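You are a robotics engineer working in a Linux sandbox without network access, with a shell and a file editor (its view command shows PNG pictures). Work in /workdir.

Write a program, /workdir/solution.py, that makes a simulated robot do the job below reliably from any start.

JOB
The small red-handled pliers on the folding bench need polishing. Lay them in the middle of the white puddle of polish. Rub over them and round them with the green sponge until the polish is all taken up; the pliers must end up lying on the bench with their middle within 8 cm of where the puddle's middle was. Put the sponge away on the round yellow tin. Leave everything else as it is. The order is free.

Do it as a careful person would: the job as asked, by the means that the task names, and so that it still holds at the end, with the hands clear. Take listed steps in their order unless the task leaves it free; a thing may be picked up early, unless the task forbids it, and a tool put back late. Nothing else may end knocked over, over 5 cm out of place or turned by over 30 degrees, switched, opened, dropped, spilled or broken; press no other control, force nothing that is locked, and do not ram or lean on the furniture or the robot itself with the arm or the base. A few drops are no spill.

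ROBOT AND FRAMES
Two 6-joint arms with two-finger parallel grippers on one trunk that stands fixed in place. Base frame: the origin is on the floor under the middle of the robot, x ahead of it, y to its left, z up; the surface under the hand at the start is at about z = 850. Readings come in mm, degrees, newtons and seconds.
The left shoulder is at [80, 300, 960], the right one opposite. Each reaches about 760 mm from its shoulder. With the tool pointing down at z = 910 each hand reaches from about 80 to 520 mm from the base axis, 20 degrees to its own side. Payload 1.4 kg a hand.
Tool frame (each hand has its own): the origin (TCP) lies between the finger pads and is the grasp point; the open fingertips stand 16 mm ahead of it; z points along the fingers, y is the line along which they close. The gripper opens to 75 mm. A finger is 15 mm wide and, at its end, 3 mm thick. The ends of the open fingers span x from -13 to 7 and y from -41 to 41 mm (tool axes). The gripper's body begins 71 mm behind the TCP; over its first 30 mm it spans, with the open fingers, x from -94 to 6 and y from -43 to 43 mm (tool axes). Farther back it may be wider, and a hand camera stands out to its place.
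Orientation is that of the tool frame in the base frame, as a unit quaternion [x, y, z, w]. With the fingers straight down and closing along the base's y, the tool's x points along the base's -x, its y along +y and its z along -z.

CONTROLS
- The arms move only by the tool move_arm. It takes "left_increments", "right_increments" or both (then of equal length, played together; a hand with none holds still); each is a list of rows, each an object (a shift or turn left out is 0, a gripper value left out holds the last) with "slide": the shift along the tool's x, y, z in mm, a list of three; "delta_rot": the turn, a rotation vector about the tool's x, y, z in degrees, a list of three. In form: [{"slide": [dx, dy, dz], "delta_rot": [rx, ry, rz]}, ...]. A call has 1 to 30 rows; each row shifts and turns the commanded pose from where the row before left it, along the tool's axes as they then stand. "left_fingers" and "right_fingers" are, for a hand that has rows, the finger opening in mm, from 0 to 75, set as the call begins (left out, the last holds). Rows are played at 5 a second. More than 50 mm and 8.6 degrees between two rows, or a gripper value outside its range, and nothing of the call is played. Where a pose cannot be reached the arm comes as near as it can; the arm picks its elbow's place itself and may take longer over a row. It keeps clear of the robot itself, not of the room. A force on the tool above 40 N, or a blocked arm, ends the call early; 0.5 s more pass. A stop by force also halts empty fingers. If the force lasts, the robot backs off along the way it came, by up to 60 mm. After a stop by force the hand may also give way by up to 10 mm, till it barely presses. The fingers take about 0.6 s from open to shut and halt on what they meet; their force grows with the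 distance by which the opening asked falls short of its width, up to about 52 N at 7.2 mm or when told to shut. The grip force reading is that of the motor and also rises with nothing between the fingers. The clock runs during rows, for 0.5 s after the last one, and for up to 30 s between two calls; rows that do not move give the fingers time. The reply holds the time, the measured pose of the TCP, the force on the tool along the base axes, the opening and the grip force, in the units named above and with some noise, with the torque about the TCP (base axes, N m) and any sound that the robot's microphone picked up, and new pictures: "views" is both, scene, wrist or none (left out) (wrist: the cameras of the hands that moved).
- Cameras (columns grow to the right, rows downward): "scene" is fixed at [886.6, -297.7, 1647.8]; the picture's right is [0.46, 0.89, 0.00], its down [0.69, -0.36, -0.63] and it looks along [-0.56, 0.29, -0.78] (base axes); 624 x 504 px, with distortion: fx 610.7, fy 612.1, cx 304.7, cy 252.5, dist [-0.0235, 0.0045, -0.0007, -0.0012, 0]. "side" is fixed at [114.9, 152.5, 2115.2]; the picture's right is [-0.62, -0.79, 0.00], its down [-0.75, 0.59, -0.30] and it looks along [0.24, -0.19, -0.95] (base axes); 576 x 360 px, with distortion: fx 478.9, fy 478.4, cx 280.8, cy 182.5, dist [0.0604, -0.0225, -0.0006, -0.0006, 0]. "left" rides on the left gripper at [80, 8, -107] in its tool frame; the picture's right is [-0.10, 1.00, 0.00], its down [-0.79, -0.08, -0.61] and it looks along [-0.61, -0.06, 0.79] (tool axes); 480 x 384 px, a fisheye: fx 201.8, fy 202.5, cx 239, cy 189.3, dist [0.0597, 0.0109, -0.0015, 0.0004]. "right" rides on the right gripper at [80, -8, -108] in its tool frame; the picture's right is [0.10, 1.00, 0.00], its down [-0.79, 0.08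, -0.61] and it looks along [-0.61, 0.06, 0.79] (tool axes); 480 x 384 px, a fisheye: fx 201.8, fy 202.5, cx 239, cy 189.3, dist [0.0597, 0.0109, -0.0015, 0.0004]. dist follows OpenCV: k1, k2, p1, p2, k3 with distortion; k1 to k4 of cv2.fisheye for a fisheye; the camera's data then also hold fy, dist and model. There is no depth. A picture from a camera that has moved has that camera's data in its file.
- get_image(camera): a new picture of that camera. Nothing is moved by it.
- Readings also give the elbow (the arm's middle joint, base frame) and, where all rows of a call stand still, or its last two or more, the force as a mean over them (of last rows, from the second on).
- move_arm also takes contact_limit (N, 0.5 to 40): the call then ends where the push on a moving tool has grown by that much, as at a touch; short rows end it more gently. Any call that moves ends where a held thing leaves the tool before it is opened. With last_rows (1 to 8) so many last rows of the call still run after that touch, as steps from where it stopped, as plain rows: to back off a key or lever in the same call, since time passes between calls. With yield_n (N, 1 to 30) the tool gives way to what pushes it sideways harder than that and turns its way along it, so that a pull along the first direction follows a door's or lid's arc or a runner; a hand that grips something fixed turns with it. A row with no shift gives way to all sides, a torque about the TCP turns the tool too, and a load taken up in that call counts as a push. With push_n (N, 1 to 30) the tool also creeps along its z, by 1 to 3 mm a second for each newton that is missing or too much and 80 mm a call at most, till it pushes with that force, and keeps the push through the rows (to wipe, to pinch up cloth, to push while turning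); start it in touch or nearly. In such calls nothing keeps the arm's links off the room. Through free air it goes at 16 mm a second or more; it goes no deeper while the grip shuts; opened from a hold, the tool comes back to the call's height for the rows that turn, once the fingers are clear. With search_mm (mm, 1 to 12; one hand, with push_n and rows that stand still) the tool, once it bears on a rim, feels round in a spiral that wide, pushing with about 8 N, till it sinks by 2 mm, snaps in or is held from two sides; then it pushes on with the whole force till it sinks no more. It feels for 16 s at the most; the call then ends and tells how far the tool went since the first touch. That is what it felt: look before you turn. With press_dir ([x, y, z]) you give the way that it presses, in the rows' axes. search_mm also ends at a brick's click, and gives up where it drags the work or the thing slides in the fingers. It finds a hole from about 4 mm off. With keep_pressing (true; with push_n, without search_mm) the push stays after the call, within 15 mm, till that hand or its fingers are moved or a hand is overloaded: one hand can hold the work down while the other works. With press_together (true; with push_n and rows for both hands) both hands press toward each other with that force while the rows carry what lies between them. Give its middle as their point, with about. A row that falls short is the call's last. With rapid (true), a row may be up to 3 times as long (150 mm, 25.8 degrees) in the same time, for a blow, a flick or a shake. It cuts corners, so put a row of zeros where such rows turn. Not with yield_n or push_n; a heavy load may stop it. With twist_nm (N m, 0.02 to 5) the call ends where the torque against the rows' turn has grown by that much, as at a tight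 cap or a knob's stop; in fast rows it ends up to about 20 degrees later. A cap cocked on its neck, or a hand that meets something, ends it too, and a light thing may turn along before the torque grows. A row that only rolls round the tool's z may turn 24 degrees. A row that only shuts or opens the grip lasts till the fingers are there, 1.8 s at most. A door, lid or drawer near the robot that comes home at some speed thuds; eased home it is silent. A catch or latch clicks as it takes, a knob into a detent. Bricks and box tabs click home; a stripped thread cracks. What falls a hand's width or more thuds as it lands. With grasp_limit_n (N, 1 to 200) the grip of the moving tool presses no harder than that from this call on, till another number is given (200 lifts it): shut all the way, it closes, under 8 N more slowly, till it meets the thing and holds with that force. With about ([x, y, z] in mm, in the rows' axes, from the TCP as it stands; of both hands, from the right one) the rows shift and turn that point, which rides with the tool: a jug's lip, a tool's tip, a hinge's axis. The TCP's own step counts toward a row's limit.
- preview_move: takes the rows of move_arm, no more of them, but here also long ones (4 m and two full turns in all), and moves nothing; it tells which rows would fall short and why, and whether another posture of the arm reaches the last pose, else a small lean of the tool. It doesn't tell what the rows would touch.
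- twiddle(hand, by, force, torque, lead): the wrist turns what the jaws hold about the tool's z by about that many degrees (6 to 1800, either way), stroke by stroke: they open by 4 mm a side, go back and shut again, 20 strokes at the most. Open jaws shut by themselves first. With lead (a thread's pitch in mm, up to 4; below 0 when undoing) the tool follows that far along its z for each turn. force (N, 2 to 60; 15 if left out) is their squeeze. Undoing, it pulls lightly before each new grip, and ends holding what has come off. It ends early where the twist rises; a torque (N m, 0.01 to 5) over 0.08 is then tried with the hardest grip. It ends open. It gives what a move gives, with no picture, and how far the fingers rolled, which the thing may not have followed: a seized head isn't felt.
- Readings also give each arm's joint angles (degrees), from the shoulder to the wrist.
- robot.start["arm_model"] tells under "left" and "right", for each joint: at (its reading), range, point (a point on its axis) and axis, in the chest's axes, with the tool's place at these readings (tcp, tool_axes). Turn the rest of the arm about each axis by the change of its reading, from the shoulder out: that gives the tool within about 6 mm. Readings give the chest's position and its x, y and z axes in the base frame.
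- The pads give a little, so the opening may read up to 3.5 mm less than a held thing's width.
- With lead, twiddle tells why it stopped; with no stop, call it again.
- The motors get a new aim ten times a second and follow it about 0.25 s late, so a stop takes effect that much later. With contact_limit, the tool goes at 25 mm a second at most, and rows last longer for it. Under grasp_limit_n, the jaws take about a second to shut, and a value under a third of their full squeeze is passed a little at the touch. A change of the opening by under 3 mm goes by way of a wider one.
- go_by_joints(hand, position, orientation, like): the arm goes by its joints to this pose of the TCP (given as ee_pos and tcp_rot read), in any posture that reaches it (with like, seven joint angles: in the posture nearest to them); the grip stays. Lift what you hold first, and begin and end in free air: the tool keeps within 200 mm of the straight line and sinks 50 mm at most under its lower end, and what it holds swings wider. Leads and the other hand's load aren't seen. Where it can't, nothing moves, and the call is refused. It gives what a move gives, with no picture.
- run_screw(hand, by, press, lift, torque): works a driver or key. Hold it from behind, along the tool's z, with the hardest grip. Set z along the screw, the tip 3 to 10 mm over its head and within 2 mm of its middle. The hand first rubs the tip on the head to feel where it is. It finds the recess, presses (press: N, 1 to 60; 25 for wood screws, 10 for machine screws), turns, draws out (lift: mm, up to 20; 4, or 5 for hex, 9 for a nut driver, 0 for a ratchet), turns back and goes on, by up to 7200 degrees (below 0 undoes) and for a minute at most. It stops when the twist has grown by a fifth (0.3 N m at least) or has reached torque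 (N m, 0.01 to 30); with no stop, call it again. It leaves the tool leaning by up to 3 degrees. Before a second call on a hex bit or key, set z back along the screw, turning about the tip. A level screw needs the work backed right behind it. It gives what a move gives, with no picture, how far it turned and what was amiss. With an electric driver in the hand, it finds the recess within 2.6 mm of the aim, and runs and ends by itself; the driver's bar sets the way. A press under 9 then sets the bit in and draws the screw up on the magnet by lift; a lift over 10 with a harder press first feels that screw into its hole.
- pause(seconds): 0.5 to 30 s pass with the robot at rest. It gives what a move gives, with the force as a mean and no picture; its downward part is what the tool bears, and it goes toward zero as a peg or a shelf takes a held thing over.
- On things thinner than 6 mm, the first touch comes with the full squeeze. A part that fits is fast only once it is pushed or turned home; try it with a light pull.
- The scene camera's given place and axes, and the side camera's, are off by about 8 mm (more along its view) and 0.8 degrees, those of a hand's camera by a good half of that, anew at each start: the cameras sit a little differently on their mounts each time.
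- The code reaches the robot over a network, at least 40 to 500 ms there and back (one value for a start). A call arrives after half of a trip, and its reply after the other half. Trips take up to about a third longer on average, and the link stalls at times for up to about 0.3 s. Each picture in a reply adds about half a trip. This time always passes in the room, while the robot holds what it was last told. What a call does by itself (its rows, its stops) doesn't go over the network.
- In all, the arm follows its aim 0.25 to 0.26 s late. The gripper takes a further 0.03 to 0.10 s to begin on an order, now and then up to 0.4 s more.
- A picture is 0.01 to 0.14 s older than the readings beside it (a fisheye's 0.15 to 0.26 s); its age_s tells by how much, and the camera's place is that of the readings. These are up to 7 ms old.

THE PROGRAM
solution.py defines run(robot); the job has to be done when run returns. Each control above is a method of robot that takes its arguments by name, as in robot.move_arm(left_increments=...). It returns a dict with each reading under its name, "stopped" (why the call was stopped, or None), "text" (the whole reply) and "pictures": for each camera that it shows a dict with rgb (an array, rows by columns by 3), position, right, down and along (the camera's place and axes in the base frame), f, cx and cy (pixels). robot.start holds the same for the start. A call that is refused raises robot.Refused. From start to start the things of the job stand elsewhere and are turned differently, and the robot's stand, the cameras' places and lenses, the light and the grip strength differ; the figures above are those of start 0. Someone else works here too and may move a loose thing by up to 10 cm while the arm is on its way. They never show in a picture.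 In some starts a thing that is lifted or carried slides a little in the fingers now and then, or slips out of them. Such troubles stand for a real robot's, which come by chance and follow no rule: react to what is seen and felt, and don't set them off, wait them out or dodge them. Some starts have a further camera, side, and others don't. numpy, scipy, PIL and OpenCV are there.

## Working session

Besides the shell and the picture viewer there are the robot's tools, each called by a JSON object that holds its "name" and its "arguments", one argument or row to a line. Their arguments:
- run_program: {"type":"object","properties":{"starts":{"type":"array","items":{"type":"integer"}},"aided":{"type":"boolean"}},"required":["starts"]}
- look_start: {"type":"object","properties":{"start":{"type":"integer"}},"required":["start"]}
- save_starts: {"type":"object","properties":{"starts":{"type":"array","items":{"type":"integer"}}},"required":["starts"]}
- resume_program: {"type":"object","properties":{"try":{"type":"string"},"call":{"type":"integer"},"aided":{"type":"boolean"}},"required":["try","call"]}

Start 0 reads:
time_s: 0.0
left_ee_pos: [397.9, 301.8, 885.0]
left_tcp_rot: [-0.001, 1.0, -0.002, 0.002]
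left_contact_force: [0.4, 0.2, -0.5]
left_torque: [0.0, -0.08, 0.0]
left_gripper_width: 74.9
left_grip_force: 0.0
left_joint angles: [-0.3, 26.8, 0.0, 93.1, 59.9, 89.8, -0.3]
left_elbow: [198.9, 300.7, 1195.9]
right_ee_pos: [397.9, -300.3, 884.6]
right_tcp_rot: [-0.003, 1.0, -0.004, 0.002]
right_contact_force: [0.2, -0.5, -0.5]
right_torque: [-0.03, -0.02, 0.03]
right_gripper_width: 74.9
right_grip_force: 0.0
right_joint angles: [0.2, 26.8, 0.0, 93.3, 59.8, 90.5, -0.2]
right_elbow: [199.0, -299.1, 1196.0]
chest position: [-0.1, 0.1, 960.2]
chest axes: [[1.0, 0.0, 0.0], [0.0, 1.0, 0.0], [0.0, 0.0, 1.0]]
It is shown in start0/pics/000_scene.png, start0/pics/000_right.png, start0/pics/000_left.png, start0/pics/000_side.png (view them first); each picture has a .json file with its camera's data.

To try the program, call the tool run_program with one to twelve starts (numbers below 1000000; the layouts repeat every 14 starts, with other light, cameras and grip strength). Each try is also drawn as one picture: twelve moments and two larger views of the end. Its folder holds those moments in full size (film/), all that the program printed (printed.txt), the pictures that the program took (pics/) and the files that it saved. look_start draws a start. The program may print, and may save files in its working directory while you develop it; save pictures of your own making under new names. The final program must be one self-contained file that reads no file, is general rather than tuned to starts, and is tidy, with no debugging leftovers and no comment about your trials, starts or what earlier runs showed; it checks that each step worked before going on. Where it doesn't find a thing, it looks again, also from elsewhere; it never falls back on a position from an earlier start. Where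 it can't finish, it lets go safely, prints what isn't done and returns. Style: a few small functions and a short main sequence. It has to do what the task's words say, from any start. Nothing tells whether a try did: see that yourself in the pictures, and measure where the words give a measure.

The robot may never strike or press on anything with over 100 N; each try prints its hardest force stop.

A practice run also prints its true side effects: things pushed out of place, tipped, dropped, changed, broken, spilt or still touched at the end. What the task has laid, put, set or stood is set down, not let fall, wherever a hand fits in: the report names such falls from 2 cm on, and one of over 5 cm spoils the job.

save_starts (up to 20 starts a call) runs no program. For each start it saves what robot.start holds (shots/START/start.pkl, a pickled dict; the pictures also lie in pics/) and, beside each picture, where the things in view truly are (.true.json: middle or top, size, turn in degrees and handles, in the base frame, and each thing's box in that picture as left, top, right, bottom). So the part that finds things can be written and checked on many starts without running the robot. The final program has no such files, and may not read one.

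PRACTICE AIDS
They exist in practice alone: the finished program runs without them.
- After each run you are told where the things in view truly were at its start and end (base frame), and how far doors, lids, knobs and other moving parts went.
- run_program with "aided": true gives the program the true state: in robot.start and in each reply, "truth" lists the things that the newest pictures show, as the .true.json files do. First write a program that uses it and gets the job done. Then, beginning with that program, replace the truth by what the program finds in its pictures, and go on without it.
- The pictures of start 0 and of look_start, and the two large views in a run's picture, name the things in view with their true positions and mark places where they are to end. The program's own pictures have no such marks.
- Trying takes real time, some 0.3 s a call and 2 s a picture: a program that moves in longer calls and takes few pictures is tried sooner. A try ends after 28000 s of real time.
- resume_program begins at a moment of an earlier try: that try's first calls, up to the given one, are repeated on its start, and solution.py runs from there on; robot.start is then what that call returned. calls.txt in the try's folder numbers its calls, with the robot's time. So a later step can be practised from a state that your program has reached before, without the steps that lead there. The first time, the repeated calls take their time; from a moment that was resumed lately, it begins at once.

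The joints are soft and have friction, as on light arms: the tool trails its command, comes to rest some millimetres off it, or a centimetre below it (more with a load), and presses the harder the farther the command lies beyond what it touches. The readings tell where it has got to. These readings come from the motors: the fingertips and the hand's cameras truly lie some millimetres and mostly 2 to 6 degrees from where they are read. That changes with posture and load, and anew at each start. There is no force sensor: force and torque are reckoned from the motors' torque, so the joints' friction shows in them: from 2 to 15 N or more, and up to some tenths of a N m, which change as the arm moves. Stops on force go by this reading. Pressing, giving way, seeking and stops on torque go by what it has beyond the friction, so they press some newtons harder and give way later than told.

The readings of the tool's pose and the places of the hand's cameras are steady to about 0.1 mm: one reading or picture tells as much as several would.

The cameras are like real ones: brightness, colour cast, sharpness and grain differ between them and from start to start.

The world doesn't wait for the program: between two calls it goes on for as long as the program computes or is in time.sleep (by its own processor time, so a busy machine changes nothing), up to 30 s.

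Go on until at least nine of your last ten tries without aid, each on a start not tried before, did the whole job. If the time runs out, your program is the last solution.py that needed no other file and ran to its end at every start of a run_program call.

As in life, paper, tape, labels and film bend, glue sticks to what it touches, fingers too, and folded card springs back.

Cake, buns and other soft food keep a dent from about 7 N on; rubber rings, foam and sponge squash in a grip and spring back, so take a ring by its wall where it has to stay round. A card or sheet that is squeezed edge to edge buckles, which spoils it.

```bash
cd /workdir; ls -laR . | head -50; cat start0/pics/*.json; nproc; free -g; python3 -c "import cv2, scipy, numpy; print(cv2.__version__, scipy.__version__, numpy.__version__)"; python3 --version; pip list 2>/dev/null
```

```text
.:
total 16
drwxr-xr-x  4 agent agent 4096 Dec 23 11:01 .
drwxr-xr-x 22 root  root  4096 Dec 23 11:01 ..
drwxr-xr-x  2 agent agent 4096 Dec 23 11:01 pics
drwxr-xr-x  3 agent agent 4096 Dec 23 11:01 start0

./pics:
total 8
drwxr-xr-x 2 agent agent 4096 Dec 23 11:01 .
drwxr-xr-x 4 agent agent 4096 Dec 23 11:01 ..

./start0:
total 12
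drwxr-xr-x 3 agent agent 4096 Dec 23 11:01 .
drwxr-xr-x 4 agent agent 4096 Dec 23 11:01 ..
drwxr-xr-x 2 agent agent 4096 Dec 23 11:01 pics

./start0/pics:
total 1252
drwxr-xr-x 2 agent agent   4096 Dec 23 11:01 .
drwxr-xr-x 3 agent agent   4096 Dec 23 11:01 ..
-rw-r--r-- 1 agent agent    272 Jan  1  1970 000_left.json
-rw-r--r-- 1 agent agent 228290 Jan  1  1970 000_left.png
-rw-r--r-- 1 agent agent    273 Jan  1  1970 000_right.json
-rw-r--r-- 1 agent agent 262591 Jan  1  1970 000_right.png
-rw-r--r-- 1 agent agent    275 Jan  1  1970 000_scene.json
-rw-r--r-- 1 agent agent 445602 Jan  1  1970 000_scene.png
-rw-r--r-- 1 agent agent    277 Jan  1  1970 000_side.json
-rw-r--r-- 1 agent agent 314517 Jan  1  1970 000_side.png
{"position": [317.6, 308.4, 991.7], "right": [0.0976, 0.9953, -0.0021], "down": [0.7842, -0.0756, 0.616], "along": [0.6128, -0.0617, -0.7878], "f": 201.8, "cx": 239.0, "cy": 189.3, "fy": 202.5, "dist": [0.0597, 0.0109, -0.0015, 0.0004], "model": "fisheye", "age_s": 0.186}{"position": [316.9, -306.5, 992.6], "right": [-0.1029, 0.9946, -0.0087], "down": [0.7839, 0.0865, 0.6148], "along": [0.6123, 0.0564, -0.7887], "f": 201.8, "cx": 239.0, "cy": 189.3, "fy": 202.5, "dist": [0.0597, 0.0109, -0.0015, 0.0004], "model": "fisheye", "age_s": 0.189}{"position": [886.6, -297.7, 1647.8], "right": [0.4637, 0.886, 0.0], "down": [0.6892, -0.3607, -0.6285], "along": [-0.5568, 0.2914, -0.7778], "f": 610.7, "cx": 304.7, "cy": 252.5, "fy": 612.1, "dist": [-0.0235, 0.0045, -0.0007, -0.0012, 0], "model": "radial", "age_s": 0.027}{"position": [114.9, 152.5, 2115.2], "right": [-0.6173, -0.7867, 0.0], "down": [-0.7496, 0.5882, -0.3034], "along": [0.2387, -0.1873, -0.9529], "f": 478.9, "cx": 280.8, "cy": 182.5, "fy": 478.4, "dist": [0.0604, -0.0225, -0.0006, -0.0006, 0], "model":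 "radial", "age_s": 0.042}2
               total        used        free      shared  buff/cache   available
Mem:               3           0           3           0           0           3
Swap:              0           0           0
4.12.0 1.16.1 2.3.5
Python 3.13.15
```

View /workdir/start0/pics/000_scene.png

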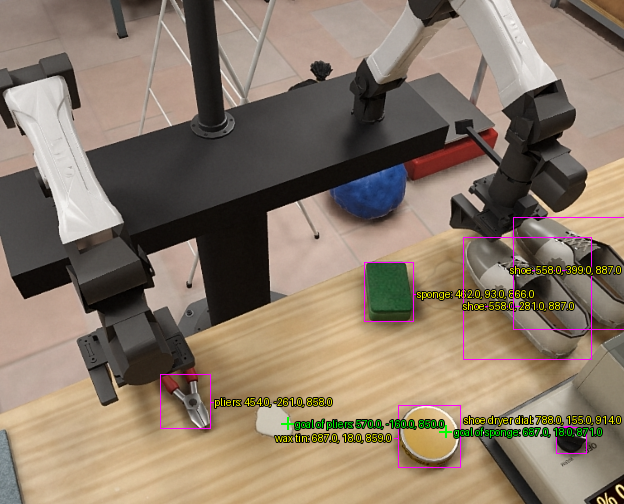

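View /workdir/start0/pics/000_side.png

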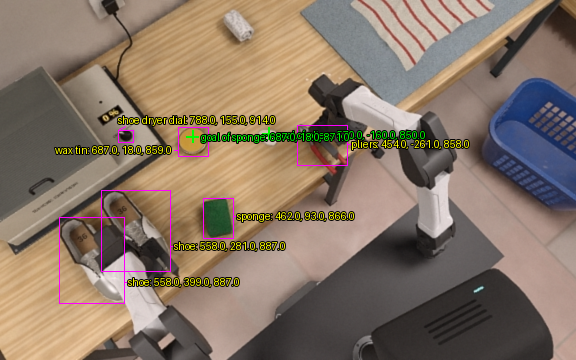

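View /workdir/start0/pics/000_left.png

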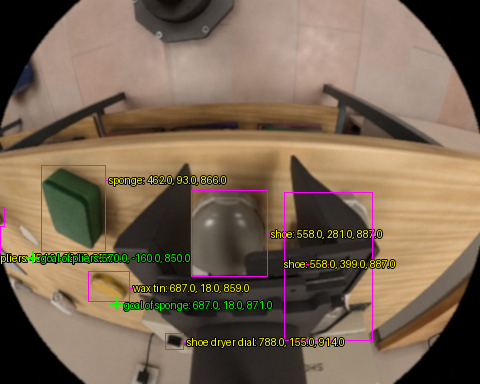

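View /workdir/start0/pics/000_right.png

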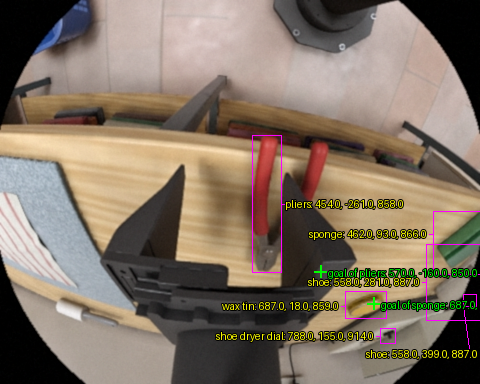

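{"name": "save_starts", "arguments": {
  "starts": [0,1,2,3,4,5,6,7,8,9,10,11,12,13,14,15,16,17,18,19]
}}

```text
shots/0: start.pkl, pics/000_scene.true.json, pics/000_right.true.json, pics/000_left.true.json, pics/000_side.true.json
shots/1: start.pkl, pics/000_scene.true.json, pics/000_right.true.json, pics/000_left.true.json, pics/000_side.true.json
shots/2: start.pkl, pics/000_scene.true.json, pics/000_right.true.json, pics/000_left.true.json, pics/000_side.true.json
shots/3: start.pkl, pics/000_scene.true.json, pics/000_right.true.json, pics/000_left.true.json, pics/000_side.true.json
shots/4: start.pkl, pics/000_scene.true.json, pics/000_right.true.json, pics/000_left.true.json, pics/000_side.true.json
shots/5: start.pkl, pics/000_scene.true.json, pics/000_right.true.json, pics/000_left.true.json, pics/000_side.true.json
shots/6: start.pkl, pics/000_scene.true.json, pics/000_right.true.json, pics/000_left.true.json, pics/000_side.true.json
shots/7: start.pkl, pics/000_scene.true.json, pics/000_right.true.json, pics/000_left.true.json, pics/000_side.true.json
shots/8: start.pkl, pics/000_scene.true.json, pics/000_right.true.json, pics/000_left.true.json, pics/000_side.true.json
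shots/9: start.pkl, pics/000_scene.true.json, pics/000_right.true.json, pics/000_left.true.json, pics/000_side.true.json
shots/10: start.pkl, pics/000_scene.true.json, pics/000_right.true.json, pics/000_left.true.json, pics/000_side.true.json
shots/11: start.pkl, pics/000_scene.true.json, pics/000_right.true.json, pics/000_left.true.json, pics/000_side.true.json
shots/12: start.pkl, pics/000_scene.true.json, pics/000_right.true.json, pics/000_left.true.json, pics/000_side.true.json
shots/13: start.pkl, pics/000_scene.true.json, pics/000_right.true.json, pics/000_left.true.json, pics/000_side.true.json
shots/14: start.pkl, pics/000_scene.true.json, pics/000_right.true.json, pics/000_left.true.json, pics/000_side.true.json
shots/15: start.pkl, pics/000_scene.true.json, pics/000_right.true.json, pics/000_left.true.json, pics/000_side.true.json
shots/16: start.pkl, pics/000_scene.true.json, pics/000_right.true.json, pics/000_left.true.json, pics/000_side.true.json
shots/17: start.pkl, pics/000_scene.true.json, pics/000_right.true.json, pics/000_left.true.json, pics/000_side.true.json
shots/18: start.pkl, pics/000_scene.true.json, pics/000_right.true.json, pics/000_left.true.json, pics/000_side.true.json
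shots/19: start.pkl, pics/000_scene.true.json, pics/000_right.true.json, pics/000_left.true.json, pics/000_side.true.json
```

```bash
cd /workdir; ls -R shots/0 shots/1; cat shots/0/pics/000_scene.true.json; echo; python3 -c "
import pickle, numpy as np, pprint
d=pickle.load(open('shots/0/start.pkl','rb'))
for k,v in d.items():
    if k=='pictures':
        for c,p in v.items(): print(c,{a:(b if a!='rgb' else b.shape) for a,b in p.items()})
    else: print(k, ':', v)
"
```

```text
shots/0:
pics
start.pkl

shots/0/pics:
000_left.json
000_left.png
000_left.true.json
000_right.json
000_right.png
000_right.true.json
000_scene.json
000_scene.png
000_scene.true.json
000_side.json
000_side.png
000_side.true.json

shots/1:
pics
start.pkl

shots/1/pics:
000_left.json
000_left.png
000_left.true.json
000_right.json
000_right.png
000_right.true.json
000_scene.json
000_scene.png
000_scene.true.json
000_side.json
000_side.png
000_side.true.json
{"time_s": 0.0, "things": [{"name": "pliers", "centre": [454.0, -261.0, 858.0], "size": [173.0, 40.0, 16.0], "yaw": 3.0, "tilt": 1, "foot_top_z": [848.0, 867.0], "handles": [[414.0, -255.0, 857.0]], "box": [160, 374, 210, 428]}, {"name": "folding bench", "top": [738.0, -400.0, 850.0], "size": [2160.0, 660.0], "yaw": -90.0}, {"name": "sponge", "centre": [462.0, 93.0, 866.0], "corners": [[435.0, 140.0, 867.0], [409.0, 86.0, 853.0], [489.0, 46.0, 853.0], [515.0, 100.0, 853.0]], "top_z": 882.0, "box": [364, 262, 413, 321]}, {"name": "wax tin", "centre": [687.0, 18.0, 859.0], "size": [80.0, 80.0, 18.0], "yaw": 64.0, "tilt": 0, "foot_top_z": [850.0, 868.0], "box": [398, 405, 460, 467]}, {"name": "shoe", "centre": [558.0, 281.0, 887.0], "size": [88.0, 245.0, 73.0], "yaw": -90.0, "tilt": 0, "foot_top_z": [850.0, 923.0], "box": [463, 237, 591, 359]},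 {"name": "shoe", "centre": [558.0, 399.0, 887.0], "size": [88.0, 245.0, 73.0], "yaw": -90.0, "tilt": 0, "foot_top_z": [850.0, 923.0], "box": [513, 217, 627, 329]}, {"name": "shoe dryer dial", "centre": [788.0, 155.0, 914.0], "handles": [[788.0, 155.0, 920.0]], "moves": "turns", "axis": [0.0, 0.0, -1.0], "pivot": [788.0, 155.0, 905.0], "now": 0.0, "shut_open": [0.0, 90.0], "box": [556, 427, 586, 453]}]}
stopped : None
text : time_s: 0.0
left_ee_pos: [397.9, 301.8, 885.0]
left_tcp_rot: [-0.001, 1.0, -0.002, 0.002]
left_contact_force: [0.4, 0.2, -0.5]
left_torque: [0.0, -0.08, 0.0]
left_gripper_width: 74.9
left_grip_force: 0.0
left_joint angles: [-0.3, 26.8, 0.0, 93.1, 59.9, 89.8, -0.3]
left_elbow: [198.9, 300.7, 1195.9]
right_ee_pos: [397.9, -300.3, 884.6]
right_tcp_rot: [-0.003, 1.0, -0.004, 0.002]
right_contact_force: [0.2, -0.5, -0.5]
right_torque: [-0.03, -0.02, 0.03]
right_gripper_width: 74.9
right_grip_force: 0.0
right_joint angles: [0.2, 26.8, 0.0, 93.3, 59.8, 90.5, -0.2]
right_elbow: [199.0, -299.1, 1196.0]
chest position: [-0.1, 0.1, 960.2]
chest axes: [[1.0, 0.0, 0.0], [0.0, 1.0, 0.0], [0.0, 0.0, 1.0]]
time_s : 0.0
left_ee_pos : [397.9, 301.8, 885.0]
left_tcp_rot : [-0.001, 1.0, -0.002, 0.002]
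left_contact_force : [0.4, 0.2, -0.5]
left_torque : [0.0, -0.08, 0.0]
left_gripper_width : 74.9
left_grip_force : 0.0
left_joint angles : [-0.3, 26.8, 0.0, 93.1, 59.9, 89.8, -0.3]
left_elbow : [198.9, 300.7, 1195.9]
right_ee_pos : [397.9, -300.3, 884.6]
right_tcp_rot : [-0.003, 1.0, -0.004, 0.002]
right_contact_force : [0.2, -0.5, -0.5]
right_torque : [-0.03, -0.02, 0.03]
right_gripper_width : 74.9
right_grip_force : 0.0
right_joint angles : [0.2, 26.8, 0.0, 93.3, 59.8, 90.5, -0.2]
right_elbow : [199.0, -299.1, 1196.0]
chest position : [-0.1, 0.1, 960.2]
chest axes : [[1.0, 0.0, 0.0], [0.0, 1.0, 0.0], [0.0, 0.0, 1.0]]
scene {'position': array([ 886.6, -297.7, 1647.8]), 'right': array([0.4637, 0.886 , 0.    ]), 'down': array([ 0.6892, -0.3607, -0.6285]), 'along': array([-0.5568,  0.2914, -0.7778]), 'f': 610.7, 'cx': 304.7, 'cy': 252.5, 'fy': 612.1, 'dist': array([-0.0235,  0.0045, -0.0007, -0.0012,  0.    ]), 'model': 'radial', 'age_s': 0.027, 'rgb': (504, 624, 3)}
right {'position': array([ 316.9, -306.5,  992.6]), 'right': array([-0.1029,  0.9946, -0.0087]), 'down': array([0.7839, 0.0865, 0.6148]), 'along': array([ 0.6123,  0.0564, -0.7887]), 'f': 201.8, 'cx': 239.0, 'cy': 189.3, 'fy': 202.5, 'dist': array([ 0.0597,  0.0109, -0.0015,  0.0004]), 'model': 'fisheye', 'age_s': 0.189, 'rgb': (384, 480, 3)}
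left {'position': array([317.6, 308.4, 991.7]), 'right': array([ 0.0976,  0.9953, -0.0021]), 'down': array([ 0.7842, -0.0756,  0.616 ]), 'along': array([ 0.6128, -0.0617, -0.7878]), 'f': 201.8, 'cx': 239.0, 'cy': 189.3, 'fy': 202.5, 'dist': array([ 0.0597,  0.0109, -0.0015,  0.0004]), 'model': 'fisheye', 'age_s': 0.186, 'rgb': (384, 480, 3)}
side {'position': array([ 114.9,  152.5, 2115.2]), 'right': array([-0.6173, -0.7867,  0.    ]), 'down': array([-0.7496,  0.5882, -0.3034]), 'along': array([ 0.2387, -0.1873, -0.9529]), 'f': 478.9, 'cx': 280.8, 'cy': 182.5, 'fy': 478.4, 'dist': array([ 0.0604, -0.0225, -0.0006, -0.0006,  0.    ]), 'model': 'radial', 'age_s': 0.042, 'rgb': (360, 576, 3)}
arm_model : {'left': {'at': [-0.34, 26.76, 0.0, 93.14, 59.86, 89.83, -0.27], 'range': [[-148.0, 173.0], [-88.0, 118.0], [0.0, 0.0], [2.0, 175.0], [-88.0, 88.0], [2.0, 178.0], [-118.0, 118.0]], 'point': [[60.0, 300.0, -40.9], [80.0, 300.1, 0.0], [80.0, 300.1, 0.0], [198.9, 300.8, 235.7], [441.2, 302.3, 165.6], [481.0, 302.5, 91.8], [441.6, 302.2, 56.3]], 'axis': [[0.0, 0.0, -1.0], [-0.006, 1.0, 0.0], [0.0, 0.0, 0.0], [-0.006, 1.0, 0.0], [-0.006, 1.0, 0.0], [1.0, 0.006, 0.0041], [-0.0041, 0.0029, 1.0]], 'slides': [False, False, False, False, False, False, False], 'tcp': [398.1, 301.7, -74.9], 'tool_axes': [[-1.0, -0.0012, -0.0041], [-0.0012, 1.0, -0.0029], [0.0041, -0.0029, -1.0]]}, 'right': {'at': [0.21, 26.75, 0.0, 93.27, 59.76, 90.48, -0.18], 'range': [[-148.0, 173.0], [-88.0, 118.0], [0.0, 0.0], [2.0, 175.0], [-88.0, 88.0], [2.0, 178.0], [-118.0, 118.0]], 'point': [[60.0, -300.0, -40.9], [80.0, -299.9, 0.0], [80.0, -299.9, 0.0], [198.8, -299.5, 235.7], [441.0, -298.6, 165.1], [480.8, -298.4, 91.3], [441.4, -298.9, 55.8]], 'axis': [[0.0, 0.0, 1.0], [-0.0037, 1.0, 0.0], [0.0, 0.0, 0.0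], [-0.0037, 1.0, 0.0], [-0.0037, 1.0, 0.0], [-1.0, -0.0037, -0.0038], [0.0038, -0.0084, -1.0]], 'slides': [False, False, False, False, False, False, False], 'tcp': [397.9, -300.3, -75.3], 'tool_axes': [[-1.0, -0.0068, -0.0038], [-0.0068, 0.9999, -0.0084], [0.0038, -0.0084, -1.0]]}}
```

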